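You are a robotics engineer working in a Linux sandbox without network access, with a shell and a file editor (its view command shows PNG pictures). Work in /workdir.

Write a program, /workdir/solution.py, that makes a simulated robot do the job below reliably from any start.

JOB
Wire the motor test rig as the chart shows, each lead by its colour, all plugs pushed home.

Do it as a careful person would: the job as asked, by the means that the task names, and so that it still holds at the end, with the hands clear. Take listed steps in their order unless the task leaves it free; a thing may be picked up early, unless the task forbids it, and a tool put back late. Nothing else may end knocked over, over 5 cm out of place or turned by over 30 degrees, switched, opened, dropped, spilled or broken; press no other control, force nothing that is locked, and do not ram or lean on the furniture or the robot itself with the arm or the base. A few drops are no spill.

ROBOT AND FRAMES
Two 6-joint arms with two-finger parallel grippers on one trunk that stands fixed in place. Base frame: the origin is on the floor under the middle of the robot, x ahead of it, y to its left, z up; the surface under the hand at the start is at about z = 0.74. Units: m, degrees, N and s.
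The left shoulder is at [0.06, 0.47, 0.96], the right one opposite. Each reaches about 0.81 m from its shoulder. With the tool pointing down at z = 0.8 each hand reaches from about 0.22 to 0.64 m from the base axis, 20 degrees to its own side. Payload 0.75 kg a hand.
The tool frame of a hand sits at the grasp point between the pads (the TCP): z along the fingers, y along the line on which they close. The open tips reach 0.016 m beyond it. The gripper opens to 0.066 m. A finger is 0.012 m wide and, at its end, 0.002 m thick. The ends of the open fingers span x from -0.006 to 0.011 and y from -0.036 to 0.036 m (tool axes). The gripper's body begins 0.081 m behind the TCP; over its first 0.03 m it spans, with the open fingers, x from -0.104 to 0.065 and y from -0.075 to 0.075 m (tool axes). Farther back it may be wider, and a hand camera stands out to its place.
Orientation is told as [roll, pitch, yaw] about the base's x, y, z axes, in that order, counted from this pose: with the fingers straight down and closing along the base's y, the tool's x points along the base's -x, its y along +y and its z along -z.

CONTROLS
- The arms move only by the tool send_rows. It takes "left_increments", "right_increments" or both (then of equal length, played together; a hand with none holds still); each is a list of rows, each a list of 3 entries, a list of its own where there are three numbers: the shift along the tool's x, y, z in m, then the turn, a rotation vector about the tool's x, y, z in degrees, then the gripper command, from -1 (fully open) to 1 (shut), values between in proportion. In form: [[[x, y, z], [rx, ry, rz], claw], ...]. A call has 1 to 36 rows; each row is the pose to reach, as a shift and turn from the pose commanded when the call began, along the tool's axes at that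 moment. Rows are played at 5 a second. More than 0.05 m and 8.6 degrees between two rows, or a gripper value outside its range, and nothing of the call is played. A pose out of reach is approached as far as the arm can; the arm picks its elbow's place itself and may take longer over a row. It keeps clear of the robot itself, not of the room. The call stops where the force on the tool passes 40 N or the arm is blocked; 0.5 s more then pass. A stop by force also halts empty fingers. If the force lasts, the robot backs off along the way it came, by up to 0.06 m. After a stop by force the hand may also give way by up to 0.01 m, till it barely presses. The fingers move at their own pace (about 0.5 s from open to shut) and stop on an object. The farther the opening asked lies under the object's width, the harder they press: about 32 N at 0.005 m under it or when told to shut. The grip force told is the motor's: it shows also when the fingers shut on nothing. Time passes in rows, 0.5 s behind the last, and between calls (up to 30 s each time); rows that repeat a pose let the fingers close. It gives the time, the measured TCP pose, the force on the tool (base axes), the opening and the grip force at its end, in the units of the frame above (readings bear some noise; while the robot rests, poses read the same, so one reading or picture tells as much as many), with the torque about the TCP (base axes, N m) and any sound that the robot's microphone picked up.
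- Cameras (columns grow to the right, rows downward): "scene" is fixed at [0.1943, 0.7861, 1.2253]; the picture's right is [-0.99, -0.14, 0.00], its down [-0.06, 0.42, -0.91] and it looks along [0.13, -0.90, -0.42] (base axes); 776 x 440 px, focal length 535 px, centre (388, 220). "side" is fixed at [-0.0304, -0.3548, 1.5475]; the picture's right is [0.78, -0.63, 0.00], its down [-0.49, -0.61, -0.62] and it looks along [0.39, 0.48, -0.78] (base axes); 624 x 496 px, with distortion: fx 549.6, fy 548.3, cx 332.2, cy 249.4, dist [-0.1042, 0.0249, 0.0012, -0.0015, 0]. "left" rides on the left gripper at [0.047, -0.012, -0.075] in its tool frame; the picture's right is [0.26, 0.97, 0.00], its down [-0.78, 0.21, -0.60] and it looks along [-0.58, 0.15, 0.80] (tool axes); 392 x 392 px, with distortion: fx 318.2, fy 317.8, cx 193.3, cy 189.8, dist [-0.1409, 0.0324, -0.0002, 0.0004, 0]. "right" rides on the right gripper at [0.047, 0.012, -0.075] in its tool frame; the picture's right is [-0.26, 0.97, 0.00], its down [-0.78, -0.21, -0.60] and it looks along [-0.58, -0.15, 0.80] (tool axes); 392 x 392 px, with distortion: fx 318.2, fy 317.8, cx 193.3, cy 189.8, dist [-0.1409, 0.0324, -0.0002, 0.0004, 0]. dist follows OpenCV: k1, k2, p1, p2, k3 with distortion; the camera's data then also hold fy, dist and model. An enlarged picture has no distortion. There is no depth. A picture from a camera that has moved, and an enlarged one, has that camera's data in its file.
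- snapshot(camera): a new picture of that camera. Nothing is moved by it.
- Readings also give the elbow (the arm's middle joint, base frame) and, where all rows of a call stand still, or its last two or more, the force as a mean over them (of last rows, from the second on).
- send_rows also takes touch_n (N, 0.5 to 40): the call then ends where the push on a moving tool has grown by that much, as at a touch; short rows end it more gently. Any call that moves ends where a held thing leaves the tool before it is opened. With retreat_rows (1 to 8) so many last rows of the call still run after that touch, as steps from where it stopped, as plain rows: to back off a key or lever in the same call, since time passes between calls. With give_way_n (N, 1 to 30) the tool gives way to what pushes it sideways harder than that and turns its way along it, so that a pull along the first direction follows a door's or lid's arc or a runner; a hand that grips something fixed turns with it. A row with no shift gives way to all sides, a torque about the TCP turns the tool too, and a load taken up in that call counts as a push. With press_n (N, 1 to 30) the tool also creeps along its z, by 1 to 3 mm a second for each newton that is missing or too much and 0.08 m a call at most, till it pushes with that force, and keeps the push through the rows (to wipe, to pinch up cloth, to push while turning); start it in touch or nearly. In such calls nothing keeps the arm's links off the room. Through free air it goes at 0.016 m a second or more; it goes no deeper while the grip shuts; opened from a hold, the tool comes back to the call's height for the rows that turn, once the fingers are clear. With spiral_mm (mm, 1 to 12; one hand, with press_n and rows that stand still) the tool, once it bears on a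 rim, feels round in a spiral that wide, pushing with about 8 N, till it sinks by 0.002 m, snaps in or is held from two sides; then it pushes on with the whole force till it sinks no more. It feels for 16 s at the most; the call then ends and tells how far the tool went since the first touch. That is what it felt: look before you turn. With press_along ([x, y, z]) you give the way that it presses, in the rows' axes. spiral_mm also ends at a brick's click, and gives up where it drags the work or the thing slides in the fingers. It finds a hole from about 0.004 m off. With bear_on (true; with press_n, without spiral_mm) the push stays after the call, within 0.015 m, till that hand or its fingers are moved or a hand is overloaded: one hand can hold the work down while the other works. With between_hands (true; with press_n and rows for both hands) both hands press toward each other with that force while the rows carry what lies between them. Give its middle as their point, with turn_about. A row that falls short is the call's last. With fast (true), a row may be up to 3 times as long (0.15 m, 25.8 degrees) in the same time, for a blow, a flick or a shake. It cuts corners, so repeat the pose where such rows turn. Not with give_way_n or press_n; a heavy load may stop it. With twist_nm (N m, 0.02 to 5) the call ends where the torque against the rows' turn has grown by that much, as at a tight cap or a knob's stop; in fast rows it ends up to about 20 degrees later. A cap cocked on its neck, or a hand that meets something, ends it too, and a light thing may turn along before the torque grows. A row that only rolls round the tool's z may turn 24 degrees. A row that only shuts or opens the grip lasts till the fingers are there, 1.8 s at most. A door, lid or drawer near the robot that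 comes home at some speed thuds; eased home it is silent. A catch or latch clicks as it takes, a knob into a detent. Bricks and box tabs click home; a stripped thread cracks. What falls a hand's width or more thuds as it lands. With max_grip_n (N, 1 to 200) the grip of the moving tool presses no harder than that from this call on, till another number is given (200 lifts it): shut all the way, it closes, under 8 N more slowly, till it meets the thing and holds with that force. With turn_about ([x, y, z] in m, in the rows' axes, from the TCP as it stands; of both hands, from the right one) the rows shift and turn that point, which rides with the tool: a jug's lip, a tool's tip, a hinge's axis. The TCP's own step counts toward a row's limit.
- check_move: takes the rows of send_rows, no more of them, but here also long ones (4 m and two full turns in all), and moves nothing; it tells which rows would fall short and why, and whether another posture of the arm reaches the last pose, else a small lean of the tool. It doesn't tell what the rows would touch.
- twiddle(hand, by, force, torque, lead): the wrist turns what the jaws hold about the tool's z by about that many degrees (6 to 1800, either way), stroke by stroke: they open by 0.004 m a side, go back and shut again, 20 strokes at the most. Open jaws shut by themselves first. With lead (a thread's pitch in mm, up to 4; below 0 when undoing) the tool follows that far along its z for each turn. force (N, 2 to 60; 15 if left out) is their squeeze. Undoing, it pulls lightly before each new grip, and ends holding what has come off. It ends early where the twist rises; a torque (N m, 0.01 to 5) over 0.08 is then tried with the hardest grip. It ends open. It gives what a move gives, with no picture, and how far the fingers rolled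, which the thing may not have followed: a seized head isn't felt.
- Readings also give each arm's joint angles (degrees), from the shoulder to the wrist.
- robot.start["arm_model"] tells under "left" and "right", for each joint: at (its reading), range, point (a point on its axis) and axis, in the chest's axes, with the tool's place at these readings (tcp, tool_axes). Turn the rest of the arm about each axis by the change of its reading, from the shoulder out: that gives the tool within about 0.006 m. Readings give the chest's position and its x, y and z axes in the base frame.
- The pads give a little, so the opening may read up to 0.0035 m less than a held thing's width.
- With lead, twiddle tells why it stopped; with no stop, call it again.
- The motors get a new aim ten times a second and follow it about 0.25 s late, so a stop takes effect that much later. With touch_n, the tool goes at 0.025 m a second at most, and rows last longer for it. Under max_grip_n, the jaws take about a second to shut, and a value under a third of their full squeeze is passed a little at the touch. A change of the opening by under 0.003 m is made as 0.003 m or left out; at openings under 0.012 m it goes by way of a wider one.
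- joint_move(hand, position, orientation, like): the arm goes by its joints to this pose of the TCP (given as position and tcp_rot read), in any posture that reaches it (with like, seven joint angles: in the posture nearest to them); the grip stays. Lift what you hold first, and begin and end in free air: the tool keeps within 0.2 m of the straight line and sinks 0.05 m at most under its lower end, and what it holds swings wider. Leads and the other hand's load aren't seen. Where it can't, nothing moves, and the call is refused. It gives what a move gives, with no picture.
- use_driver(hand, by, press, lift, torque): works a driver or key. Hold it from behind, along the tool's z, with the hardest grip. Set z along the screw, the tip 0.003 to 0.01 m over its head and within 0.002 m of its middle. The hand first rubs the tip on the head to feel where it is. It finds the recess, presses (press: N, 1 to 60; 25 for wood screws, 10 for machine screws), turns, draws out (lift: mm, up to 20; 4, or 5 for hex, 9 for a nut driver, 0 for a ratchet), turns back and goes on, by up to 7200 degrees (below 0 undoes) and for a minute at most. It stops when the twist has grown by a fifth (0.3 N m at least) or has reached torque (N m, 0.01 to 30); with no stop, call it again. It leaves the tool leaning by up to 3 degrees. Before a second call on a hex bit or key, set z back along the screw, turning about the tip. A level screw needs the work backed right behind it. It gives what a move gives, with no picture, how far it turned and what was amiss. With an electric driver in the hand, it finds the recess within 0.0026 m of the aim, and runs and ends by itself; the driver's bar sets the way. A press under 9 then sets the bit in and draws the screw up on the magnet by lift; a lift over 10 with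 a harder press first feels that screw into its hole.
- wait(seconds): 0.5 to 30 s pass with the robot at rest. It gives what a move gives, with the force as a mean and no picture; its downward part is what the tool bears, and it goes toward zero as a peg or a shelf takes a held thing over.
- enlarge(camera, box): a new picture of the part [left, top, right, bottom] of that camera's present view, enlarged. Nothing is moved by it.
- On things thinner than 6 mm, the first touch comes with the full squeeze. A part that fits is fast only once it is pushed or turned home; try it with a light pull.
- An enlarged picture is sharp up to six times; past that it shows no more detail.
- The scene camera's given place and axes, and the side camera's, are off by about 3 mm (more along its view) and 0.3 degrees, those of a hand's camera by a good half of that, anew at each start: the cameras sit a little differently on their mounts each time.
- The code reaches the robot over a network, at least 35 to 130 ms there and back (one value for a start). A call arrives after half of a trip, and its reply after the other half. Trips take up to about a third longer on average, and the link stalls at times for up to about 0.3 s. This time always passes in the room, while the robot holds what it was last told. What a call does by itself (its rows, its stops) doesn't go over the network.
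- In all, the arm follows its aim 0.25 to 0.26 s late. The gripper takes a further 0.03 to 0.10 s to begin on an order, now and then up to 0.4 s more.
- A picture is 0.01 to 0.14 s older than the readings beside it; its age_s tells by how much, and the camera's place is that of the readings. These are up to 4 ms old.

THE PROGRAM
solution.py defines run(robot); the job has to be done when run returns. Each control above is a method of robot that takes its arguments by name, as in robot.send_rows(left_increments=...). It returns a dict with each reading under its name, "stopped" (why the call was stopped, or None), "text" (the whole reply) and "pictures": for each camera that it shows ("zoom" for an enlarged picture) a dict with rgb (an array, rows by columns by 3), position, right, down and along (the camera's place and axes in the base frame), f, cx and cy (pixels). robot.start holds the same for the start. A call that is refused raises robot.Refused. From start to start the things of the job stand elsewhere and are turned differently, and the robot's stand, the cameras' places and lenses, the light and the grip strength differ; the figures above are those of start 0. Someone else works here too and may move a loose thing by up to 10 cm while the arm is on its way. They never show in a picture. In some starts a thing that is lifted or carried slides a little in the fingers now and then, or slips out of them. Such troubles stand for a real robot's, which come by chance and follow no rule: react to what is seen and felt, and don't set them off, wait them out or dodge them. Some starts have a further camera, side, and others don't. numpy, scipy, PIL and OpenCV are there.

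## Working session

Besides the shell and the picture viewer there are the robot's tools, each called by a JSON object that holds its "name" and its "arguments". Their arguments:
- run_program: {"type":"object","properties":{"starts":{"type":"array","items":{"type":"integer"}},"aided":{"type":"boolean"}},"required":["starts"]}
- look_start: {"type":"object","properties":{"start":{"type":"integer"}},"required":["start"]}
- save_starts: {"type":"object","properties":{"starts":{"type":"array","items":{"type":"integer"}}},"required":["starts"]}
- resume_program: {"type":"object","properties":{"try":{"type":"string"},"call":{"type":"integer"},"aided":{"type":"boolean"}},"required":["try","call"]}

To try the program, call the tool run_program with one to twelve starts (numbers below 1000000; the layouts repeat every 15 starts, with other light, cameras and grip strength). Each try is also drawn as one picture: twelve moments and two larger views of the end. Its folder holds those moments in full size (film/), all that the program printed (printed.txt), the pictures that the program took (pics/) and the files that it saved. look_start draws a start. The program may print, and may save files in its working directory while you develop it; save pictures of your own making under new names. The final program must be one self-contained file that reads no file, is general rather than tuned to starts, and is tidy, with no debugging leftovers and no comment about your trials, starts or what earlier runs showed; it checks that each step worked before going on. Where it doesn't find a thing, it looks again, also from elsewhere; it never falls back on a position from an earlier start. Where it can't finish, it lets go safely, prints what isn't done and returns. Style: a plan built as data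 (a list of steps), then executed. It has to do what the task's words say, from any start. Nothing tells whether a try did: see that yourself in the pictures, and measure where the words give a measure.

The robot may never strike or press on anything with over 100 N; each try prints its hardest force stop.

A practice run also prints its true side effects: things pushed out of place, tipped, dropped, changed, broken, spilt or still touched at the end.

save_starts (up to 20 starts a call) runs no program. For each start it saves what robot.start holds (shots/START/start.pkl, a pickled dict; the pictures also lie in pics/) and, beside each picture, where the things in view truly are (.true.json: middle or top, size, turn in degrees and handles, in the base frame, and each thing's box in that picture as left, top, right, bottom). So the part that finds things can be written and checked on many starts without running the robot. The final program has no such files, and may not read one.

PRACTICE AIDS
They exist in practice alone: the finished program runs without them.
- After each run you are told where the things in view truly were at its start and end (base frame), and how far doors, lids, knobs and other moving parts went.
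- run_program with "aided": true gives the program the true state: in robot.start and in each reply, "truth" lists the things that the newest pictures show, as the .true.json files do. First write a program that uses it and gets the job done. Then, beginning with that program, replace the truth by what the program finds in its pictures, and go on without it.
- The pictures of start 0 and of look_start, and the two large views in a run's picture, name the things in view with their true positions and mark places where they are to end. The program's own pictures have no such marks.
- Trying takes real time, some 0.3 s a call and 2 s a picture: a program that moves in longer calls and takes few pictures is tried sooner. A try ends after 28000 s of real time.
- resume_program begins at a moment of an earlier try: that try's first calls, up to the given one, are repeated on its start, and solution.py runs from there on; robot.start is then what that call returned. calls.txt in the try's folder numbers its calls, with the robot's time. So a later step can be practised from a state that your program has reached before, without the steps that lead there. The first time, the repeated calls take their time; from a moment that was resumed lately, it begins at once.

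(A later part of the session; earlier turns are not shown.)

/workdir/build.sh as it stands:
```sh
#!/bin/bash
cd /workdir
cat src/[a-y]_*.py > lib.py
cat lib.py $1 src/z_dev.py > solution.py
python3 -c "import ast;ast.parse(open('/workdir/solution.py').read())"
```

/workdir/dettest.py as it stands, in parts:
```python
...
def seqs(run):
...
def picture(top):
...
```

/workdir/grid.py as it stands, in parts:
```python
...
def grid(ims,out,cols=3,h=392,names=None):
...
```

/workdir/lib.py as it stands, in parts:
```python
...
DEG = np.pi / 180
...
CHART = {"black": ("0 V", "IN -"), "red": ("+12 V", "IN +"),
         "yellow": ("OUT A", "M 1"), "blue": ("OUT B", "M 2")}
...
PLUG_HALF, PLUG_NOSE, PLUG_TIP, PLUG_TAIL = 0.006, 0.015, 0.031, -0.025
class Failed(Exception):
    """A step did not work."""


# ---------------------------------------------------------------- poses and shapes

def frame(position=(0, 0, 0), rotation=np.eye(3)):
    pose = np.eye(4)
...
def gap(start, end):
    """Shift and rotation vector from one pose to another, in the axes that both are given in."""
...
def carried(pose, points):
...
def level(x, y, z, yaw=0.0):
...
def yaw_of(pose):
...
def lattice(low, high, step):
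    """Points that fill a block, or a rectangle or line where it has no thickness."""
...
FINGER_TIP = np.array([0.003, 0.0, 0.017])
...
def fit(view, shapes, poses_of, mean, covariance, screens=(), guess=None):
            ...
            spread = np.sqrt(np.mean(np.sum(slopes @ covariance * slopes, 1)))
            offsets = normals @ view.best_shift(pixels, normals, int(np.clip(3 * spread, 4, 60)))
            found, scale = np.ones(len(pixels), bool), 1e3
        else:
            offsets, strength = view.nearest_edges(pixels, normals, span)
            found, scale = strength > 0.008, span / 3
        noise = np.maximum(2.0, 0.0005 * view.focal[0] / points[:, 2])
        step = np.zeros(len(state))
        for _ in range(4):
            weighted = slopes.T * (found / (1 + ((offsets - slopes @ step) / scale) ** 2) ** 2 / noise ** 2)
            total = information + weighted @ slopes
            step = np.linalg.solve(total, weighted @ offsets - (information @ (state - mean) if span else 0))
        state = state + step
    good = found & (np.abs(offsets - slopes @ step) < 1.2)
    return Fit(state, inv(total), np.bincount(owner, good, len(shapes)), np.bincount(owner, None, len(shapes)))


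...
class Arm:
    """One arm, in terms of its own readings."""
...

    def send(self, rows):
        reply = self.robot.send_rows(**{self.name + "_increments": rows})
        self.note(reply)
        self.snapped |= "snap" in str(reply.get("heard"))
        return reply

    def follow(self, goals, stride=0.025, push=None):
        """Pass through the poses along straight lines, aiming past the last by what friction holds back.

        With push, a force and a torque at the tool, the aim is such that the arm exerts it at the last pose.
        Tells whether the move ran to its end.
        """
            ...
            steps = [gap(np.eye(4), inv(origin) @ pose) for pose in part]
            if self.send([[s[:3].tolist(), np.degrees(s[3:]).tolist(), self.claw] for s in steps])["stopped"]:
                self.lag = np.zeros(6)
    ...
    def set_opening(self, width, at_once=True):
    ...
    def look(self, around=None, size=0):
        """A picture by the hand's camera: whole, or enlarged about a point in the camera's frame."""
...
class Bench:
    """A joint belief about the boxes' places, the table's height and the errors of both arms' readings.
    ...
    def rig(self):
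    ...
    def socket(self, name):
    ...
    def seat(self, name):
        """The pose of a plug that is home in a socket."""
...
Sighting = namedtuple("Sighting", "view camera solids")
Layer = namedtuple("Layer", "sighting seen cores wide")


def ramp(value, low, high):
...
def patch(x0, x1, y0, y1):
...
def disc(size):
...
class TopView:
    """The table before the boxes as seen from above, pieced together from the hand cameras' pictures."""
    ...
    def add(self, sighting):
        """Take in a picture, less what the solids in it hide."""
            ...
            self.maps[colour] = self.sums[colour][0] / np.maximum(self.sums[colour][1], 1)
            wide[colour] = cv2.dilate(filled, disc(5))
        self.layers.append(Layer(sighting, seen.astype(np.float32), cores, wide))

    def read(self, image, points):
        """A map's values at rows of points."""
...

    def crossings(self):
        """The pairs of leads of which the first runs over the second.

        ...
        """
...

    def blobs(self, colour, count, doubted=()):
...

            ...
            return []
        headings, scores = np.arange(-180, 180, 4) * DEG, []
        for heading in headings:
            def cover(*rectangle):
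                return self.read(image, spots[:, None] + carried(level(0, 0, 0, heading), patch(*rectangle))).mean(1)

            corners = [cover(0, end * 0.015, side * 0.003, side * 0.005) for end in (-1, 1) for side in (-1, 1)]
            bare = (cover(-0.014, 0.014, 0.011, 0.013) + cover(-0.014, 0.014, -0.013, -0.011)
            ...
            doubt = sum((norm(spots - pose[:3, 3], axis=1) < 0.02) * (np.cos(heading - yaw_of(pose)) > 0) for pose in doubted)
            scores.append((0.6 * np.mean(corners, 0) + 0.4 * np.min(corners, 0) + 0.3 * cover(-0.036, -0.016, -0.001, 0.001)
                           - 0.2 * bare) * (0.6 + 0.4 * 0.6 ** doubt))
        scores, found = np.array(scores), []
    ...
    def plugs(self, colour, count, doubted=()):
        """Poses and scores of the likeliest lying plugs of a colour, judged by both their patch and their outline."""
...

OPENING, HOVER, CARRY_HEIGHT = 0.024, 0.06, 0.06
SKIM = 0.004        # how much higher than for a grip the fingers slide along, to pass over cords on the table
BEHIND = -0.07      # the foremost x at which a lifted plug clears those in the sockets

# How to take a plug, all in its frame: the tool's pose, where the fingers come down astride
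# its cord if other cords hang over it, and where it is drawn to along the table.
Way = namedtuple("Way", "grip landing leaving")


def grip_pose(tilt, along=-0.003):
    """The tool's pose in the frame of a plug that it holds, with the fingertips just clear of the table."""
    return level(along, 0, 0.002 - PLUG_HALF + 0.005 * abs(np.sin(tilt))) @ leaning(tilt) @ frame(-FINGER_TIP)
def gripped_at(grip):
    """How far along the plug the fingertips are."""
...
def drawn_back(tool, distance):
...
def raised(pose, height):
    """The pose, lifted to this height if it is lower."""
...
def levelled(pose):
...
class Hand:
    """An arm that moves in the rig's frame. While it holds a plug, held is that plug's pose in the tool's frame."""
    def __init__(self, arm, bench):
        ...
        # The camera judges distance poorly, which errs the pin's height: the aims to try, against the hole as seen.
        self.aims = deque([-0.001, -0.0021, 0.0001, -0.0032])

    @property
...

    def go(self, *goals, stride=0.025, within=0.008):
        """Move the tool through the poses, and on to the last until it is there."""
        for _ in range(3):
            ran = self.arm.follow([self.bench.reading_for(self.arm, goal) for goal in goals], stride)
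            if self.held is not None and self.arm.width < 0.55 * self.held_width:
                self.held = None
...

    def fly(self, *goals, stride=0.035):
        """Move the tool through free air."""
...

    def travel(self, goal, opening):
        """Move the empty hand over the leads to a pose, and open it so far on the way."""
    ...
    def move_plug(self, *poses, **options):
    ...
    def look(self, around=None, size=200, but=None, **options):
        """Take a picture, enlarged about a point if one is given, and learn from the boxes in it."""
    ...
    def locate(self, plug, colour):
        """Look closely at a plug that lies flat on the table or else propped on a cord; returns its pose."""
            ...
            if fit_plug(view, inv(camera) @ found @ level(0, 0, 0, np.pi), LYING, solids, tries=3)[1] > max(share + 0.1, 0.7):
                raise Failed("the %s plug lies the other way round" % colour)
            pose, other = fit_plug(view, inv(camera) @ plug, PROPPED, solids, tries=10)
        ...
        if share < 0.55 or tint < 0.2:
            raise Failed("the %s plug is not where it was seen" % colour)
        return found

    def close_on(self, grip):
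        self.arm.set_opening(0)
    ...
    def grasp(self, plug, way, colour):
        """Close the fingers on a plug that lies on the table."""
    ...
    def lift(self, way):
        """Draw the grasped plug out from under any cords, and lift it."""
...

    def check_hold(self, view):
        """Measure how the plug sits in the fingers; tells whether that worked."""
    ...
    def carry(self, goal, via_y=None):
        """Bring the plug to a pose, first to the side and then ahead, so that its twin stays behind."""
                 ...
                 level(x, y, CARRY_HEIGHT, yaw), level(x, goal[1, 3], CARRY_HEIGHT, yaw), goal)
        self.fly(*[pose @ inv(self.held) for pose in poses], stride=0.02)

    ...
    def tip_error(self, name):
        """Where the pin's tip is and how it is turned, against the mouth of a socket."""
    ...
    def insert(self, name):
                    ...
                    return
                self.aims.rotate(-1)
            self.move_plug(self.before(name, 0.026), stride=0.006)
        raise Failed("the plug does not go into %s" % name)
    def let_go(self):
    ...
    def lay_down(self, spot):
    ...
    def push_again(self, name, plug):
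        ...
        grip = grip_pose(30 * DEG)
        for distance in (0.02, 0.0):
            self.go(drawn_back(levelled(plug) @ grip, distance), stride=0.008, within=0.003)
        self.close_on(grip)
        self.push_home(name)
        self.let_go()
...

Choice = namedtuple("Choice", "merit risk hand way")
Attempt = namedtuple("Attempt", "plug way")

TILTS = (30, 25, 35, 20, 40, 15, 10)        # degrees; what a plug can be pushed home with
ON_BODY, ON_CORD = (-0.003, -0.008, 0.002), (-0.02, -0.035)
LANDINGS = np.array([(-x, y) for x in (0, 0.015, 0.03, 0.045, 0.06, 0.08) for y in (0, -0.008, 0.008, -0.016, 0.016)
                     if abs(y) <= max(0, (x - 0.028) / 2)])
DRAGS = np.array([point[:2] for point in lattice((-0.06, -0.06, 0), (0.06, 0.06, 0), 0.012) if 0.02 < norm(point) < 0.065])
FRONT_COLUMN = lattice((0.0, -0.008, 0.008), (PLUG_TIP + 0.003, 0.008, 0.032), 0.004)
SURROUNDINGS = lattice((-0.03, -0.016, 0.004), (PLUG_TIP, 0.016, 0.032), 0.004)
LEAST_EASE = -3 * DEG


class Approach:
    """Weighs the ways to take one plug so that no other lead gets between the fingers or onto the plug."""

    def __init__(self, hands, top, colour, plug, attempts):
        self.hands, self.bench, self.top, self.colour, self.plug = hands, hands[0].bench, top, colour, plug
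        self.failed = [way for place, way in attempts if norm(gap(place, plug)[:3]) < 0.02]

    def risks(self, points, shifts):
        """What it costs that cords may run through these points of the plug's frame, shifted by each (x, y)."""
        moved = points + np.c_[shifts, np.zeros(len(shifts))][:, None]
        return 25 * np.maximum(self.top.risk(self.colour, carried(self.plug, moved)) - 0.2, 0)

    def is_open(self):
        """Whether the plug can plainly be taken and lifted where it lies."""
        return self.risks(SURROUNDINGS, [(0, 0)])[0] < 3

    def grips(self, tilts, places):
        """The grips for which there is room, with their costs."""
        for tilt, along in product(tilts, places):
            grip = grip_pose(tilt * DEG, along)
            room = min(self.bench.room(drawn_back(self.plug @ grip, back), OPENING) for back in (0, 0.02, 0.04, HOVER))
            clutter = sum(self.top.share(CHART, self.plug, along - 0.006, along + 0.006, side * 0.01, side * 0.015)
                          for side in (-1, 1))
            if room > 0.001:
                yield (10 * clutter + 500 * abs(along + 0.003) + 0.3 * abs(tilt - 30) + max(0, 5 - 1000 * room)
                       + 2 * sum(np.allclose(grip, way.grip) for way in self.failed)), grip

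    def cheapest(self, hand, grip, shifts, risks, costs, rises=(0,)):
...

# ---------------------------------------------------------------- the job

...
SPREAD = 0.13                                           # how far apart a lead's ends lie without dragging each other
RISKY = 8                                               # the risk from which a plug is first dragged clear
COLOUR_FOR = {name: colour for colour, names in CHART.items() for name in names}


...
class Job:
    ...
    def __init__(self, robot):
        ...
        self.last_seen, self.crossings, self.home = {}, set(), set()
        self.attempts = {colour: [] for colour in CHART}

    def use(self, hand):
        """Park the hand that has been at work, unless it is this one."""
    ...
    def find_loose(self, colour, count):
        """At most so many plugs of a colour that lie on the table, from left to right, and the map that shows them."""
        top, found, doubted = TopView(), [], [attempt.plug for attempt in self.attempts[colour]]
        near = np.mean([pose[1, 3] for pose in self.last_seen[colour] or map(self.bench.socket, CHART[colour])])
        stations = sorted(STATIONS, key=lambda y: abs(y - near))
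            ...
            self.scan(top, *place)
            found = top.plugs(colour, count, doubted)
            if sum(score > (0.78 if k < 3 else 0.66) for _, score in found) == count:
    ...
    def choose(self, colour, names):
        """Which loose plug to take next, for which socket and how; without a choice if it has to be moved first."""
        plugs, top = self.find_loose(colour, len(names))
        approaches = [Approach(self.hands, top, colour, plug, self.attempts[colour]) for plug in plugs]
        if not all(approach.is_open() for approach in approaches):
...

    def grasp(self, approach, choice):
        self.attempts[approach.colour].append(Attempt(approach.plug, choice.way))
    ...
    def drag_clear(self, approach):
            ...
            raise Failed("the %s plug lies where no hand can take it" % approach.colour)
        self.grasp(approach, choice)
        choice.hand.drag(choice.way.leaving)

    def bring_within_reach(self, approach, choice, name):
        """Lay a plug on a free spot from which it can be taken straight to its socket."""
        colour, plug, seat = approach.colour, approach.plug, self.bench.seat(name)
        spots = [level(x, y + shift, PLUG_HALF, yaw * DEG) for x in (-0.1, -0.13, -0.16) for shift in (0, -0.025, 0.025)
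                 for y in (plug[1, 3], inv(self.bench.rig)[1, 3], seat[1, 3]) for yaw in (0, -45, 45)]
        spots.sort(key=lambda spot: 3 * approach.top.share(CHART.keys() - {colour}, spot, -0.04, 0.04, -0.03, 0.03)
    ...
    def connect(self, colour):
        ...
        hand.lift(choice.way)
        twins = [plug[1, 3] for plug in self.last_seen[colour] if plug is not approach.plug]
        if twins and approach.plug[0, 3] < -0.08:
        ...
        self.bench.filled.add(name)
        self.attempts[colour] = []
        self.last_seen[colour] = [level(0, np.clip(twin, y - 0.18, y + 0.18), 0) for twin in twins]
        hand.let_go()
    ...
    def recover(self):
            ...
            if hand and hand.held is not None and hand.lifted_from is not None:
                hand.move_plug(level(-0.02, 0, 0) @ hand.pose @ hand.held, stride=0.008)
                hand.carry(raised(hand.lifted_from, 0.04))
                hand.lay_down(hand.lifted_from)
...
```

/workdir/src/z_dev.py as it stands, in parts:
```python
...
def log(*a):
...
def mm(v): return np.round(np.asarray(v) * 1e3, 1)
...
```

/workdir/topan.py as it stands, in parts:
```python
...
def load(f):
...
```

```bash
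cd /workdir && cp -r src v/src_019 && python3 - <<'E'
import re
def sub(path, old, new, count=1):
    s=open(path).read()
    assert s.count(old)>=1, (path, old[:60])
    open(path,'w').write(s.replace(old,new,count))
def between(path, a, b, new):
    s=open(path).read(); i=s.index(a); j=s.index(b,i)
    open(path,'w').write(s[:i]+new+s[j:])

# ---- arm: a limit on the force
p='src/c_arm.py'
sub(p,'''    def send(self, rows):
        reply = self.robot.send_rows(**{self.name + "_increments": rows})''','''    def send(self, rows, **limits):
        reply = self.robot.send_rows(**{self.name + "_increments": rows}, **limits)''')
sub(p,"def follow(self, goals, stride=0.025, push=None):","def follow(self, goals, stride=0.025, push=None, **limits):")
sub(p,'''self.claw] for s in steps])["stopped"]:''','''self.claw] for s in steps], **limits)["stopped"]:''')

p='src/a_models.py'
sub(p,'''    """A step did not work."""
''','''    """A step did not work."""


class Misread(Failed):
    """A plug does not lie as it seemed to from above."""
''')

# ---- top view: the cord behind a plug
p='src/e_topview.py'
sub(p,"wide[colour] = cv2.dilate(filled, disc(5))","wide[colour] = cv2.dilate(filled, np.ones((3, 3)))")
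sub(p,'''    def crossings(self):''','''    def cord(self, colour, plug):
        """Poses along the cord behind a plug, CORD_STEP apart, with how plainly it lies on the table at each."""
        here, trail = plug @ level(PLUG_TAIL, 0, 0), []
        for _ in range(7):
            here = max((here @ level(0, 0, 0, turn * DEG) for turn in sorted(range(-36, 37, 4), key=abs)),
                       key=lambda pose: self.share([colour], pose, -0.022, -0.004, -0.001, 0.001)) @ level(-CORD_STEP, 0, 0)
            trail.append((here, self.share([colour], here, -0.006, 0.006, 0, 0)))
        return trail

    def crossings(self):''')
sub(p,'''Layer = namedtuple("Layer", "sighting seen cores wide")
''','''Layer = namedtuple("Layer", "sighting seen cores wide")
CORD_STEP = 0.014
''')
sub(p,'''        headings, scores = np.arange(-180, 180, 4) * DEG, []
        for heading in headings:
            def cover(*rectangle):
                return self.read(image, spots[:, None] + carried(level(0, 0, 0, heading), patch(*rectangle))).mean(1)
''','''        headings, scores = np.arange(-180, 180, 4) * DEG, []
        near_cord = cv2.dilate(np.maximum(image, 0.5 * np.max(list(self.maps.values()), 0)), disc(9))
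        for heading in headings:
            def cover(*rectangle, of=image):
                return self.read(of, spots[:, None] + carried(level(0, 0, 0, heading), patch(*rectangle))).mean(1)
''')
sub(p,'''            scores.append((0.6 * np.mean(corners, 0) + 0.4 * np.min(corners, 0) + 0.3 * cover(-0.036, -0.016, -0.001, 0.001)
                           - 0.2 * bare) * (0.6 + 0.4 * 0.6 ** doubt))''','''            tail = 0.2 * cover(-0.036, -0.016, -0.001, 0.001) + 0.15 * cover(-0.062, -0.042, 0, 0, of=near_cord) - 0.05
            scores.append((0.6 * np.mean(corners, 0) + 0.4 * np.min(corners, 0) + tail - 0.2 * bare)
                          * (0.6 + 0.4 * 0.6 ** doubt))''')

# ---- hand
p='src/f_hand.py'
between(p,"OPENING, HOVER","def grip_pose",'''OPENING, HOVER, CARRY_HEIGHT = 0.024, 0.06, 0.06
RISE = 0.013        # how much higher than for a grip the fingertips clear a lying plug
SKIM = 0.004        # how far what is gripped is raised to slide it over the table
BEHIND = -0.07      # the foremost x at which a lifted plug clears those in the sockets

# How to take hold of a lead: the pose of its plug or a piece of its cord, the tool's pose in that frame,
# and as shifts (x, y) from there where the shut fingers come down and where they draw it to along the table.
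Way = namedtuple("Way", "site grip landing leaving")


''')
sub(p,'''        self.aims = deque([-0.001, -0.0021, 0.0001, -0.0032])
''','''        self.aims = deque([-0.0006, 0.0002, -0.0014])
        self.tug = None         # the force in N at which a move with a lead in the fingers ends
''')
sub(p,'''    def go(self, *goals, stride=0.025, within=0.008):''','''    def go(self, *goals, stride=0.025, within=0.008, **limits):''')
sub(p,"for goal in goals], stride)\n","for goal in goals], stride, **limits)\n")
between(p,"    def fly(self","    def travel",'''    def fly(self, *goals, stride=0.035, **limits):
        """Move the tool through free air."""
        route = self.arm.route(*[self.bench.rig @ goal for goal in (self.pose, *goals)])
        self.go(*[inv(self.bench.rig) @ pose for pose in route], stride=stride, **limits)

''')
sub(p,'raise Failed("the %s plug lies the other','raise Misread("the %s plug lies the other')
sub(p,'raise Failed("the %s plug is not where','raise Misread("the %s plug is not where')
between(p,"    def close_on(self","    def check_hold",'''    def come_down(self, tool, landing):
        """Come down shut and open just above a grip, so that hanging cords are pushed aside and none is caught."""
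        above = level(0, 0, RISE) @ tool
        self.arm.set_opening(0)
        self.go(drawn_back(level(*landing, 0) @ above, 0.035), level(*landing, 0) @ above, above, stride=0.008, within=0.003)
        self.arm.set_opening(OPENING)

    def close_at(self, tool, least):
        """Close the fingers at a pose, on something that is at least so wide and no wider than a plug."""
        self.go(tool, stride=0.008, within=0.003)
        self.arm.set_opening(0)
        log("  width", self.arm.width)  # dev
        if not least < self.arm.width < 0.0128:
            raise Failed("the fingers closed on %s" % ("nothing" if self.arm.width < 0.01 else "too much"))

    def close_on(self, plug, grip):
        self.close_at(plug @ grip, 0.009)
        self.held, self.held_width, self.lifted_from = inv(grip), self.arm.width, None

    def slide(self, way, height):
        """Draw what is gripped along the table, out from under any cords, and end so much higher."""
        shifts = (0, 0, SKIM), (*way.landing, SKIM), (*way.leaving, SKIM), (*way.leaving, height)
        self.go(*[level(*shift) @ self.pose for shift in shifts], stride=0.004, touch_n=self.tug)

    def drag(self, way):
        """Move a lead on the table by its plug or its cord."""
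        tool = way.site @ way.grip
        self.travel(drawn_back(tool, HOVER), OPENING)
        self.look()
        self.come_down(tool, way.landing)
        self.close_at(tool, 0.0005)
        self.slide(way, 0.001)
        self.let_go()

    def pick_up(self, way, colour):
        """Take a plug off the table."""
        self.travel(drawn_back(way.site @ way.grip, HOVER), OPENING)
        plug = self.locate(way.site, colour)
        self.come_down(plug @ way.grip, way.landing)
        plug = self.locate(plug, colour)
        self.close_on(plug, way.grip)
        self.slide(way, 0.03)
        self.lifted_from = level(*way.leaving, 0) @ levelled(plug)
        self.check_hold(self.look((self.pose @ self.held)[:3, 3]).view)

''')
sub(p,"self.fly(*[pose @ inv(self.held) for pose in poses], stride=0.02)","self.fly(*[pose @ inv(self.held) for pose in poses], stride=0.02, touch_n=self.tug)")
sub(p,'''                self.aims.rotate(-1)
''','''                self.aims.rotate(-1 if self.tip_error(name)[0] < 0.004 else 1)      # higher if it missed, lower if it jammed
''')
sub(p,'''        for distance in (0.02, 0.0):
            self.go(drawn_back(levelled(plug) @ grip, distance), stride=0.008, within=0.003)
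        self.close_on(grip)
''','''        self.go(drawn_back(levelled(plug) @ grip, 0.02), stride=0.008, within=0.003)
        self.close_on(levelled(plug), grip)
''')

# ---- job
p='src/g_job.py'
between(p,'Choice = namedtuple','# ---------------------------------------------------------------- the job','''Choice = namedtuple("Choice", "merit risk hand way")

LIFTING_TILTS = (30, 25, 35, 20, 40, 15, 10)        # degrees; what a plug can be pushed home with
DRAGGING_TILTS = (10, 25, 35, -5, -20)
LANDINGS, SHIFTS = (np.array([point[:2] for point in lattice((-reach, -reach, 0), (reach, reach, 0), step)
                              if norm(point) < reach + 0.004]) for reach, step in ((0.016, 0.008), (0.072, 0.012)))
FRONT_COLUMN = lattice((0.0, -0.008, 0.008), (PLUG_TIP + 0.003, 0.008, 0.032), 0.004)
SURROUNDINGS = lattice((-0.03, -0.02, 0.004), (PLUG_TIP, 0.02, 0.032), 0.005)
TETHER = 0.26                                       # how far a plug can be drawn from its seated twin
LEAST_EASE = -3 * DEG


def shaft(tool, half_width, low, high):
    """Points that fill the fingers' way down to a pose, between two heights."""
    tips = carried(tool, FINGER_TIP + lattice((-0.005, -half_width, 0), (0.005, half_width, 0), 0.004))
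    rises = np.arange(low, high, 0.004) - tips[:, 2:]
    return (tips[:, None] + rises[..., None] * tool[:3, 2] / tool[2, 2]).reshape(-1, 3)


class Approach:
    """Weighs the ways to take one plug so that no other lead gets between the fingers or onto the plug."""

    def __init__(self, hands, top, colour, plug, tried):
        self.hands, self.bench, self.top = hands, hands[0].bench, top
        self.colour, self.plug, self.tried = colour, plug, tried

    def risks(self, points, shifts=np.zeros((1, 2)), start=None):
        """What it costs that other leads may run through the points: after each shift, or on the way to it from a start."""
        path = shifts[:, None] if start is None else np.linspace(start, shifts, 14, axis=1)
        moved = points + np.dstack([path, np.zeros(path.shape[:2])])[:, :, None]
        return 25 * np.maximum(self.top.risk(self.colour, moved.reshape(len(shifts), -1, 3)) - 0.2, 0)

    def is_open(self):
        """Whether the plug can plainly be taken and lifted where it lies."""
        return self.risks(carried(self.plug, SURROUNDINGS))[0] < 3

    def lifting_grips(self):
        for tilt, along in product(LIFTING_TILTS, (-0.003, -0.008, 0.002)):
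            yield 500 * abs(along + 0.003) + 0.3 * abs(tilt - 30), self.plug, grip_pose(tilt * DEG, along)

    def dragging_grips(self):
        sites = [(0, self.plug)] + [(2 + 0.4 * k + 8 * (1 - share), level(0, 0, -0.0025) @ pose)
                                    for k, (pose, share) in enumerate(self.top.cord(self.colour, self.plug)) if share > 0.5]
        for (cost, site), tilt, turn in product(sites, DRAGGING_TILTS, (0, np.pi)):
            yield cost + 0.1 * abs(tilt - 10), site, level(0, 0, 0, turn) @ grip_pose(tilt * DEG, 0)

    def rated(self, grips):
        """Those of the grips for which there is room, with their full costs and the risk of catching a cord."""
        for cost, site, grip in grips:
            tool, along = site @ grip, gripped_at(grip)
            room = min(self.bench.room(drawn_back(tool, back), OPENING) for back in (0, 0.02, 0.04, HOVER))
            if room > 0.001:
                clutter = sum(self.top.share(CHART, site, along - 0.006, along + 0.006, side * 0.01, side * 0.015)
                              for side in (-1, 1))
                low, high = (self.risks(shaft(tool, OPENING / 2 + 0.002, *heights))[0]
                             for heights in ((0.003, 0.016), (0.016, 0.037)))
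                repeats = sum(norm(gap(tool, way.site @ way.grip) * (1, 1, 1, 0.1, 0.1, 0.1)) < 0.005 for way in self.tried)
                yield cost + 10 * clutter + max(0, 5 - 1000 * room) + 3 * repeats, low + 0.3 * high, site, grip

    def cheapest(self, hand, tool, shifts, risks, costs, rises):
        """The best of the shifts at which the hand can stand, its risk and its other cost."""
        for k in (risks + costs).argsort():
            tools = [level(*shifts[k], rise) @ tool for rise in rises]
            if min(self.bench.room(pose, OPENING) for pose in tools) > 0.001 and hand.ease(*tools) > LEAST_EASE:
                return shifts[k], risks[k], costs[k]
        return shifts[0], 0, np.inf

    def landing(self, hand, tool):
        """Where the shut fingers come down."""
        risks = self.risks(shaft(level(0, 0, RISE) @ tool, 0.002, RISE, 0.037), LANDINGS)
        return self.cheapest(hand, tool, LANDINGS, risks, 150 * norm(LANDINGS, axis=1), (RISE, HOVER))

    def leaving(self, hand, site, tool, landing, dragging):
        """Where to lift the plug, or where to drag it so that it lies free, neither near the boxes nor near the robot."""
        arm = site[:2, 3] - self.plug[:2, 3]
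        pulled = np.maximum(SHIFTS @ arm, 0)[:, None] * arm / (arm @ arm + 1e-9)
        moves = pulled + (SHIFTS - pulled) * np.exp(-norm(arm) / 0.06)       # a cord pulls its plug, but hardly pushes it
        x = self.plug[0, 3] + moves[:, 0]
        risks = (self.risks(shaft(tool, 0.002, 0.008, 0.037), SHIFTS, landing)
                 + self.risks(carried(self.plug, SURROUNDINGS if dragging else FRONT_COLUMN), moves))
        costs = 60 * norm(SHIFTS - landing, axis=1) + (400 if dragging else 1000) * np.maximum(x - BEHIND, 0)
        if dragging:
            costs += 200 * np.maximum(-0.14 - x, 0) + 500 * np.maximum(0.025 - norm(moves, axis=1), 0)
        for name in self.bench.filled.intersection(CHART[self.colour]):
            stretch = norm(site[:2, 3] + SHIFTS - self.bench.seat(name)[:2, 3], axis=1) + norm(arm)
            costs += 500 * np.maximum(stretch - TETHER, 0)
        return self.cheapest(hand, tool, SHIFTS, risks, costs, (0, 0.04))

    def best(self, goals=(), dragging=False):
        """The best hand and way to lift the plug and bring it to the goals, or to drag it clear; or None."""
        best, grips = None, self.rated(self.dragging_grips() if dragging else self.lifting_grips())
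        for (cost, risk, site, grip), hand in product(sorted(grips, key=lambda row: row[0] + row[1]), self.hands):
            if best and best.merit > 10 - cost - risk:
                break
            ease = hand.ease(*[pose @ grip for pose in (*goals, site)], drawn_back(site @ grip, HOVER))
            if ease > LEAST_EASE:
                landing, risk_in, cost_in = self.landing(hand, site @ grip)
                leaving, risk_out, cost_out = self.leaving(hand, site, site @ grip, landing, dragging)
                merit = min(ease / DEG, 10) - cost - cost_in - cost_out - risk - risk_in - risk_out
                if merit > (best.merit if best else -np.inf):
                    best = Choice(merit, risk + risk_in + risk_out, hand, Way(site, grip, landing, leaving))
                    _parts = np.round([risk, risk_in, risk_out], 1).tolist()  # dev
        log("choose", "drag" * dragging, mm(self.plug[:2, 3]), "%.0f" % (yaw_of(self.plug) / DEG), best and ("%.1f r%s %s tilt %.0f along %.0f" % (best.merit, _parts, best.hand.arm.name, np.arcsin(best.way.grip[0, 2]) / DEG, 1e3 * carried(inv(self.plug) @ best.way.site @ best.way.grip, FINGER_TIP)[0]), mm(best.way.landing).tolist(), mm(best.way.leaving).tolist()))  # dev
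        return best


''')
sub(p,'''RISKY = 8                                               # the risk from which a plug is first dragged clear
''','''RISKY = 8                                               # the risk from which a plug is first dragged clear
TUG = 9                                                 # N; the pull on a lead that tells that it has caught
''')
sub(p,'''        self.attempts = {colour: [] for colour in CHART}
''','''        self.lifts, self.drags, self.doubted = ({colour: [] for colour in CHART} for _ in range(3))
''')
sub(p,'''        top, found, doubted = TopView(), [], [attempt.plug for attempt in self.attempts[colour]]
''','''        top, found = TopView(), []
''')
sub(p,"found = top.plugs(colour, count, doubted)","found = top.plugs(colour, count, self.doubted[colour])")
sub(p,"[Approach(self.hands, top, colour, plug, self.attempts[colour]) for plug in plugs]","[Approach(self.hands, top, colour, plug, self.lifts[colour] + self.drags[colour]) for plug in plugs]")
between(p,"    def grasp(self, approach","    def bring_within_reach",'''    def pick_up(self, colour, choice):
        choice.hand.tug = min(TUG + 4 * len(self.lifts[colour]), 30)
        self.lifts[colour].append(choice.way)
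        try:
            self.use(choice.hand).pick_up(choice.way, colour)
        except Misread:
            self.doubted[colour].append(choice.way.site)
            raise

    def drag_clear(self, approach):
        """Draw a plug out from under other leads or away from the boxes; tells whether there was a way to."""
        colour, choice = approach.colour, approach.best(dragging=True)
        if choice:
            choice.hand.tug = min(TUG + 2 * len(self.drags[colour]), 20)
            self.drags[colour].append(choice.way)
            self.use(choice.hand).drag(choice.way)
        return bool(choice)

''')
sub(p,'''"""Lay a plug on a free spot from which it can be taken straight to its socket."""''','''"""Lay a plug on a free spot from which it can be taken straight to its socket; tells if there was one."""''')
sub(p,'''                self.grasp(approach, choice)
                choice.hand.lift(choice.way)
                choice.hand.carry(raised(spot, 0.04))
                choice.hand.lay_down(spot)
                self.last_seen[colour] = [spot]
                return
        self.drag_clear(approach)
''','''                self.pick_up(colour, choice)
                choice.hand.carry(raised(spot, 0.04))
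                choice.hand.lay_down(spot)
                self.last_seen[colour] = [spot]
                return True
        return False
''')
between(p,"        for _ in range(4):\n            name, approach, direct","        twins = [",'''        for _ in range(5):
            name, approach, direct = self.choose(colour, names)
            choice = direct or approach.best()
            bearable = RISKY + 5 * (len(self.drags[colour]) - len(self.lifts[colour]))
            if not (choice and choice.risk < bearable) and self.drag_clear(approach):
                continue
            if direct:
                break
            if not (choice and self.bring_within_reach(approach, choice, name) or self.drag_clear(approach)):
                self.doubted[colour].append(approach.plug)
                raise Failed("the %s plug lies where no hand can take it" % colour)
        else:
            raise Failed("the %s plug cannot be brought to %s" % (colour, name))
        log("--> ", name)  # dev
        hand, y, via_y = choice.hand, self.bench.seat(name)[1, 3], None
        self.pick_up(colour, choice)
''')
sub(p,"        self.attempts[colour] = []\n","        self.lifts[colour], self.drags[colour], self.doubted[colour] = [], [], []\n")
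sub(p,'''                hand.move_plug(level(-0.02, 0, 0) @ hand.pose @ hand.held, stride=0.008)
''','''                plug = hand.pose @ hand.held
                hand.move_plug(level(np.clip(-0.057 - plug[0, 3], -0.045, 0), 0, 0) @ plug, stride=0.008)
''')
E
./build.sh /dev/null && grep -v '# dev$' lib.py > /tmp/f.py; python3 undef.py /tmp/f.py
cat > chtest.py <<'E'
"""chtest.py run call colour : offline choices on the scans that end at that call; draws them"""
from dettest import *
import lib
builtins.mm=lambda v:np.round(np.asarray(v)*1e3,1)
class R:
    def __init__(s,run): s.start=pickle.load(open(run+'/log.pkl','rb'))['start']
def setup(run,d):
    r=R(run); arms=[Arm(r,'left'),Arm(r,'right')]; rig=d['rig']
    b=Bench(arms,(rig[0,3],rig[1,3],yaw_of(rig))); b.filled=set(d['filled'])
    return [Hand(a,b) for a in arms]
def draw(top,plug,chs):
    im=cv2.resize(picture(top),None,fx=3,fy=3,interpolation=cv2.INTER_NEAREST); H,W=im.shape[:2]
    P=lambda p:(int(W-3*((p[1]-top.CORNER[1])/top.CELL+.5)),int(H-3*((p[0]-top.CORNER[0])/top.CELL+.5)))
    for ch,col in zip(chs,((0,255,0),(255,0,255))):
        if ch:
            w=ch.way; tool=w.site@w.grip; t=carried(tool,FINGER_TIP)
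            cv2.line(im,P(t+tool[:3,1]*.012),P(t-tool[:3,1]*.012),col,2); cv2.line(im,P(t),P(t-tool[:3,2]*.035),col,1)
            cv2.circle(im,P(t[:2]+w.landing),4,col,1); cv2.arrowedLine(im,P(t[:2]+w.landing),P(t[:2]+w.leaving),col,1,tipLength=.1)
    u,v=P(plug[:3,3]); im=np.pad(im,((300,300),(300,300),(0,0)))
    return im[v+300-190:v+300+260,u+300-250:u+300+250].copy()
ims=[];names=[]
for arg in sys.argv[1:]:
    run,call,c=arg.split(':'); run='runs/'+run
    seq=[q for q in seqs(run) if any(int(n)==int(call) for n,_,_ in q)][0]
    top=TopView()
    for n,s,d in seq: top.add(s)
    hands=setup(run,d); names_=[n for n in CHART[c] if n not in d['filled']]
    for plug,sc in top.plugs(c,len(names_)):
        a=Approach(hands,top,c,plug,[]); builtins.log=lambda *x:print(arg,*x) if x[0]=='choose' else None
        t=time.time(); l=a.best(); t1=time.time(); g=a.best(dragging=True); print('   %.1fs %.1fs'%(t1-t,time.time()-t1),'score %.2f'%sc,np.round([s for _,s in top.cord(c,plug)],1))
        ims.append(draw(top,plug,(l,g))); names.append(arg)
grid(ims,'v/a.png',4,450,names)
E
python3 chtest.py 019_start11:310:blue 019_start10:352:yellow 019_start10:367:yellow 019_start10:389:yellow 019_start11:407:yellow 019_start13:116:black 019_start13:133:black 019_start13:304:blue 019_start13:324:blue 019_start1:254:black 019_start10:156:black 019_start11:163:black | sed 's/  */ /g; s/\.0\([],]\)/\1/g'
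```

```text
undefined {}
once ['sure', 'trouble']
attr once set()
long [788, 920, 1278]
019_start11:310:blue choose [-121.3 -46.6] 60 ('-21.2 r[26, 0, 0] right tilt 20 along -3', [0, 0], [0, 12])
019_start11:310:blue choose drag [-121.3 -46.6] 60 ('-14.6 r[20.4, 0, 0] right tilt -5 along -0', [0, 0], [-12, 24])
 0.6s 4.0s score 1.03 [0.1 0.4 1. 1. 1. 1. 1. ]
019_start10:352:yellow choose [ -48.6 -239.4] -52 ('-26.5 r[26, 0, 0] right tilt 40 along -3', [-8, -8], [-24, -12])
019_start10:352:yellow choose drag [ -48.6 -239.4] -52 ('-11.3 r[0, 0, 2.5] right tilt 10 along -66', [0, 8], [-36, -60])
 0.4s 2.3s score 1.04 [1. 1. 1. 1. 1. 1. 1.]
019_start10:367:yellow choose [ -24. -257.9] -33 None
019_start10:367:yellow choose drag [ -24. -257.9] -33 ('-14.1 r[0, 0, 6.9] right tilt 10 along -79', [0, 0], [-60, -36])
 0.1s 1.2s score 1.05 [1. 1. 1. 1. 1. 1. 0.9]
019_start10:389:yellow choose [ -9.6 -285. ] -47 None
019_start10:389:yellow choose drag [ -9.6 -285. ] -47 ('-33.1 r[15.5, 0, 3.1] right tilt 10 along -120', [0, 0], [-36, 24])
 0.1s 1.1s score 1.04 [1. 1. 1. 1. 0.9 1. 1. ]
019_start11:407:yellow choose [ 26.2 -110.5] -33 None
019_start11:407:yellow choose drag [ 26.2 -110.5] -33 ('-46.3 r[3.2, 0, 22.5] right tilt 25 along -79', [-8, -8], [-72, -12])
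 0.1s 1.7s score 1.00 [0.5 0.1 0.1 0.5 0.3 1. 1. ]
019_start13:116:black choose [-177.2 73.1] -64 ('-36.8 r[26, 0, 0] left tilt 10 along -3', [0, -8], [-12, -12])
019_start13:116:black choose drag [-177.2 73.1] -64 ('-25.9 r[0, 0, 20] left tilt -10 along -65', [0, 0], [72, 24])
 1.6s 9.0s score 0.97 [1. 1. 1. 0.7 0.5 1. 1. ]
019_start13:133:black choose [-181.8 73.3] -89 ('-9.8 r[8.6, 0, 0] left tilt 10 along 2', [0, 0], [0, -12])
019_start13:133:black choose drag [-181.8 73.3] -89 ('2.7 r[0, 0, 0] right tilt -10 along 0', [0, 0], [36, -60])
 0.2s 2.7s score 0.92 [0. 0.6 1. 0.8 0.4 1. 1. ]
019_start13:304:blue choose [-105.3 -35.7] 51 ('-24.5 r[26, 0, 0] right tilt 20 along -3', [0, 0], [0, 12])
019_start13:304:blue choose drag [-105.3 -35.7] 51 ('-16.6 r[0, 0, 20] right tilt 10 along -107', [0, 0], [12, -36])
 0.6s 2.6s score 1.14 [0.9 0.1 0.5 1. 1. 1. 1. ]
019_start13:324:blue choose [-140. -41.9] 81 ('3.6 r[0.6, 0, 0] right tilt 20 along 2', [0, 0], [0, 0])
019_start13:324:blue choose drag [-140. -41.9] 81 ('7.4 r[0, 0, 0] right tilt 10 along -0', [0, 0], [12, 36])
 0.2s 1.0s score 1.05 [0.4 0.7 1. 1. 1. 1. 0.9]
019_start1:254:black choose [-29.5 64.1] -24 ('-0.4 r[1.4, 0.6, 0] left tilt 20 along -3', [-8, 8], [-48, 36])
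019_start1:254:black choose drag [-29.5 64.1] -24 ('-4.0 r[0.7, 2.5, 2.5] left tilt 20 along -0', [0, 0], [-48, -24])
 2.0s 1.5s score 0.81 [1. 0.8 0.8 0.9 0.9 0.2 0.3]
019_start10:156:black choose [-92.4 44.5] -44 ('6.1 r[0, 0, 0] left tilt 25 along -3', [0, 0], [0, 0])
019_start10:156:black choose drag [-92.4 44.5] -44 ('5.7 r[0, 0, 0] left tilt 10 along -0', [0, 0], [12, -24])
 0.4s 0.7s score 0.94 [1. 1. 0.8 0.1 0. 0.8 1. ]
019_start11:163:black choose [-80.9 50.5] -49 ('8.9 r[0, 0, 0] left tilt 30 along -3', [0, 0], [0, 12])
019_start11:163:black choose drag [-80.9 50.5] -49 ('-13.6 r[0, 0, 20] left tilt 10 along -39', [0, 0], [-12, 24])
 0.2s 7.3s score 0.91 [1. 1. 1. 1. 1. 1. 1.]
```

View /workdir/v/a.png

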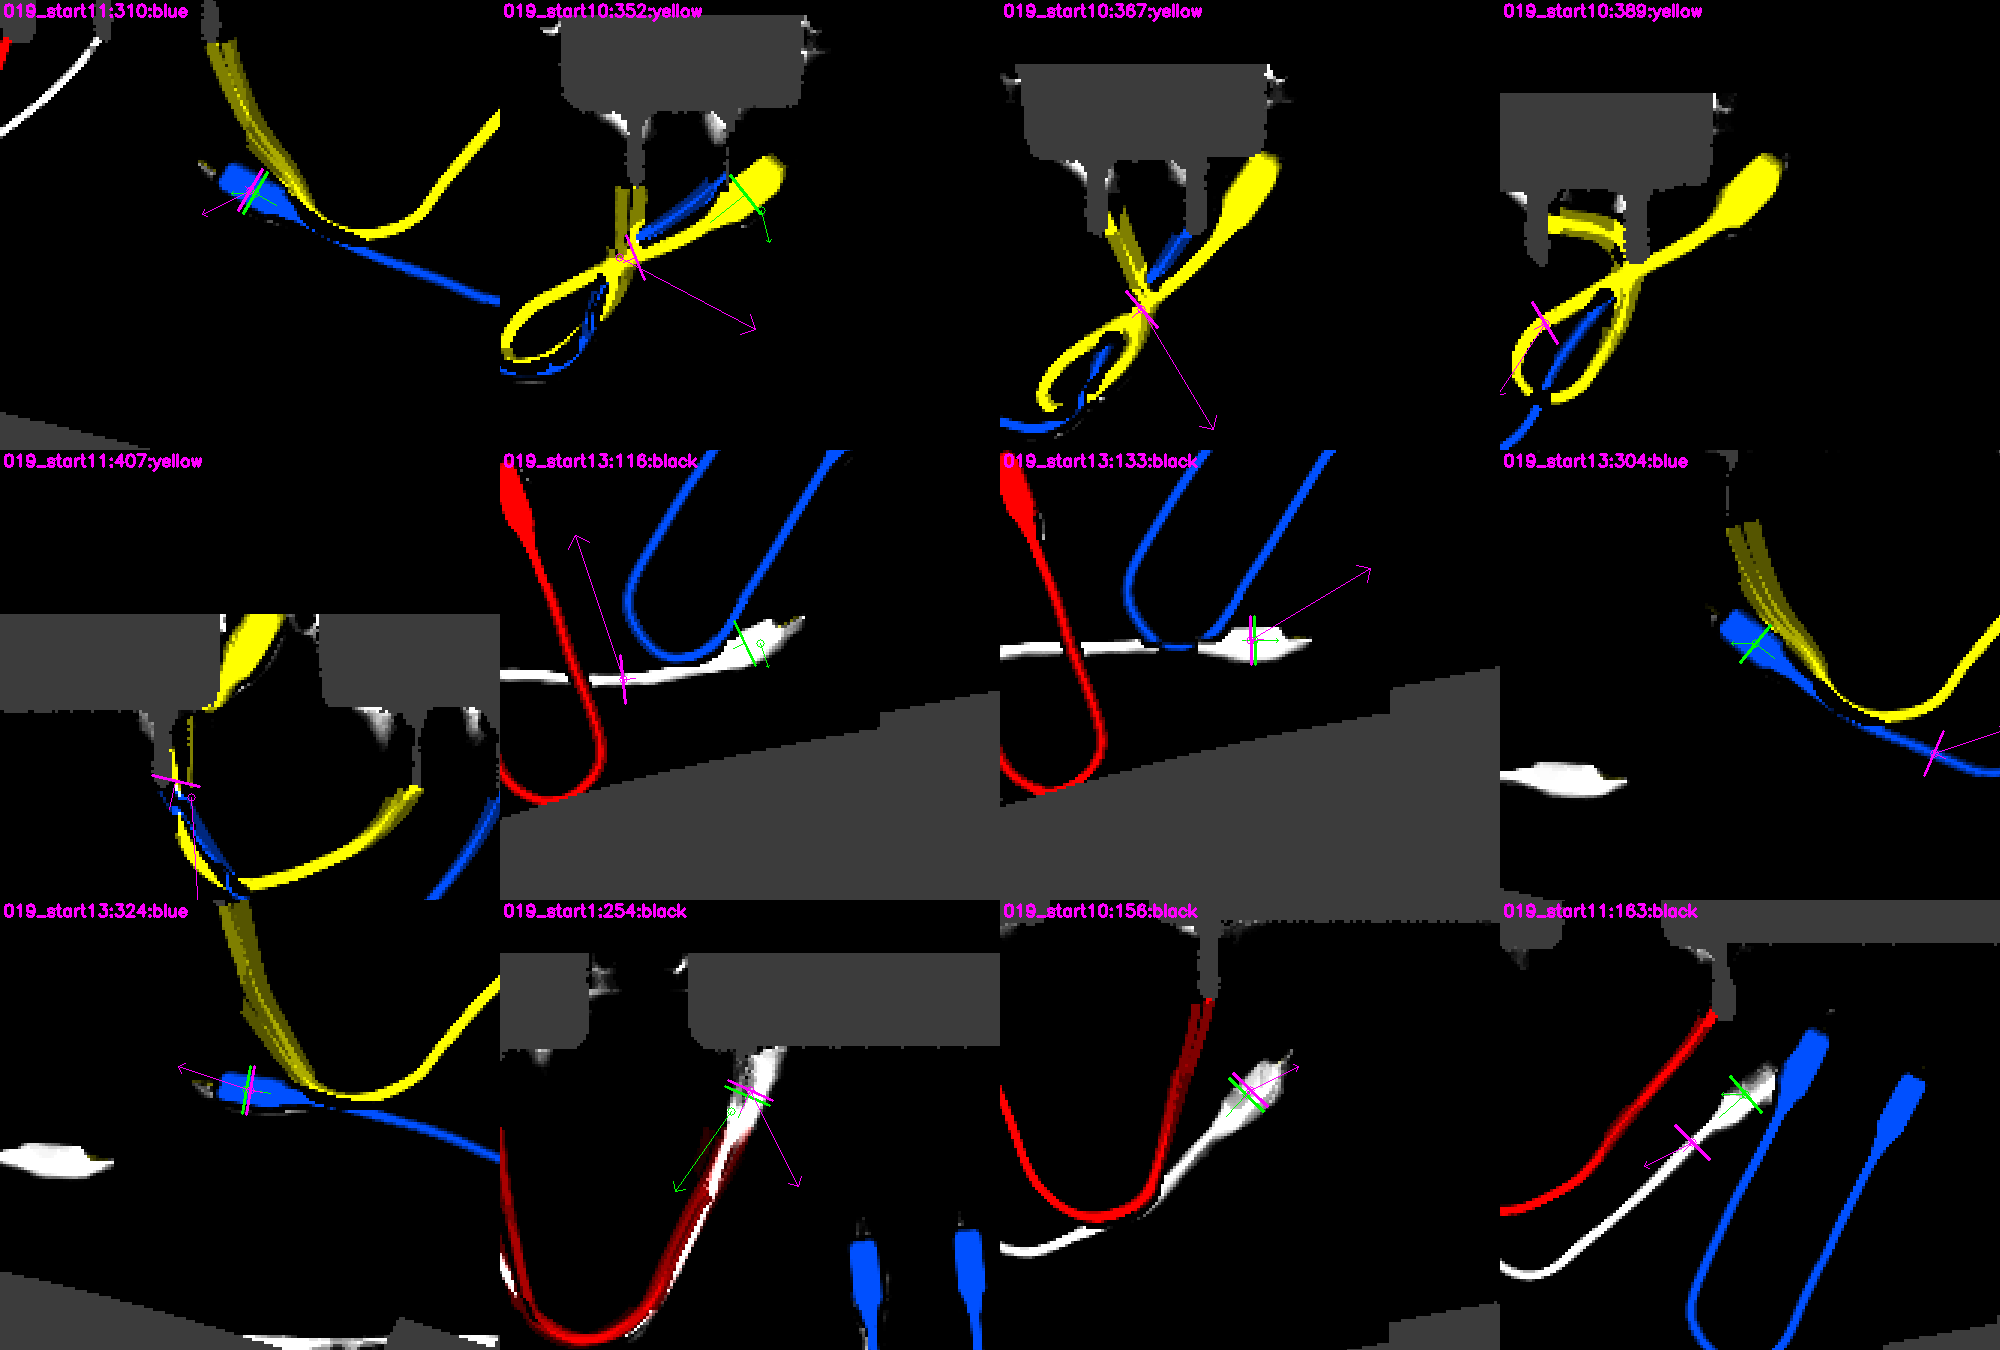

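```bash
cd /workdir && python3 - <<'E'
exec(open('/dev/stdin').read()) if False else None
def sub(path, old, new, count=1):
    s=open(path).read()
    assert s.count(old)>=1, (path, old[:60])
    open(path,'w').write(s.replace(old,new,count))
sub('src/e_topview.py',"wide[colour] = cv2.dilate(filled, np.ones((3, 3)))","wide[colour] = cv2.dilate(filled if colour == \"black\" else np.maximum(filled, like * mat), np.ones((3, 3)))")
E
cat > ed.py <<'E'
def sub(path, old, new, count=1):
    s=open(path).read()
    assert s.count(old)>=1, (path, old[:60])
    open(path,'w').write(s.replace(old,new,count))
def between(path, a, b, new):
    s=open(path).read(); i=s.index(a); j=s.index(b,i)
    open(path,'w').write(s[:i]+new+s[j:])
E
./build.sh /dev/null; cat > hang.py <<'E'
from dettest import *
rows={c:[] for c in CHART}
for run in sys.argv[1:]:
    for seq in seqs(run):
        if len(seq)<3: continue
        d=seq[-1][2]; cs=[c for c in ('red','yellow','blue') if set(CHART[c])<=d['filled']]
        if not cs: continue
        top=TopView()
        for n,s,_ in seq[:4]: top.add(s)
        zs=np.arange(0,.05,.002)
        for c in cs:
            for x in np.arange(-.16,-.05,.01):
                ys=np.arange(-.3,.3,.001)
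                P=np.stack([np.full((len(zs),len(ys)),x),*np.meshgrid(ys,zs)],-1)
                v=[];S=[]
                for L in top.layers:
                    eye=L.sighting.camera[:3,3]; b=eye+(P-eye)*(eye[2]-PLUG_HALF)/(eye[2]-P[...,2:])
                    s=top.read(L.seen,b)>.9; v.append(np.where(s,top.read(cv2.GaussianBlur(L.wide[c],(0,0),1.5),b),2)); S.append(s)
                m=np.min(v,0)*(np.sum(S,0)>=3)
                if m.max()>.7:
                    k=np.unravel_index(m.argmax(),m.shape); near=m[:,max(0,k[1]-12):k[1]+12].max(1)
                    ok=zs[near>.93*m.max()]
                    if np.ptp(ok)<.016: rows[c].append((round(x*1e3),ok.mean()*1e3))
for c,r in rows.items():
    r=np.array(r)
    if len(r): print(c,' | '.join('%d: %s'%(x,np.round(np.percentile(r[r[:,0]==x,1],[0,50,100])).astype(int)) for x in np.unique(r[:,0])))
E
python3 hang.py runs/019_* runs/017_start{1,6,7,9}
```

```text
red -160: [32 32 37] | -150: [4 6 9] | -140: [ 4  6 12] | -130: [ 5  9 17] | -120: [ 8 12 31] | -110: [ 9 14 24] | -100: [13 19 35] | -90: [ 5 20 28] | -80: [20 29 31] | -70: [29 30 32] | -60: [13 18 22]
yellow -150: [28 30 35] | -140: [ 7 17 27] | -130: [10 12 27] | -120: [11 14 28] | -110: [14 22 29] | -100: [11 18 28] | -90: [ 7 19 24] | -80: [23 27 28] | -70: [21 30 35] | -60: [17 20 21]
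blue -140: [4 6 7] | -130: [5 7 7] | -120: [ 8  8 20] | -110: [11 11 13] | -100: [ 6 10 34] | -90: [18 18 18] | -80: [21 23 23] | -70: [27 30 32] | -60: [20 22 22]
```

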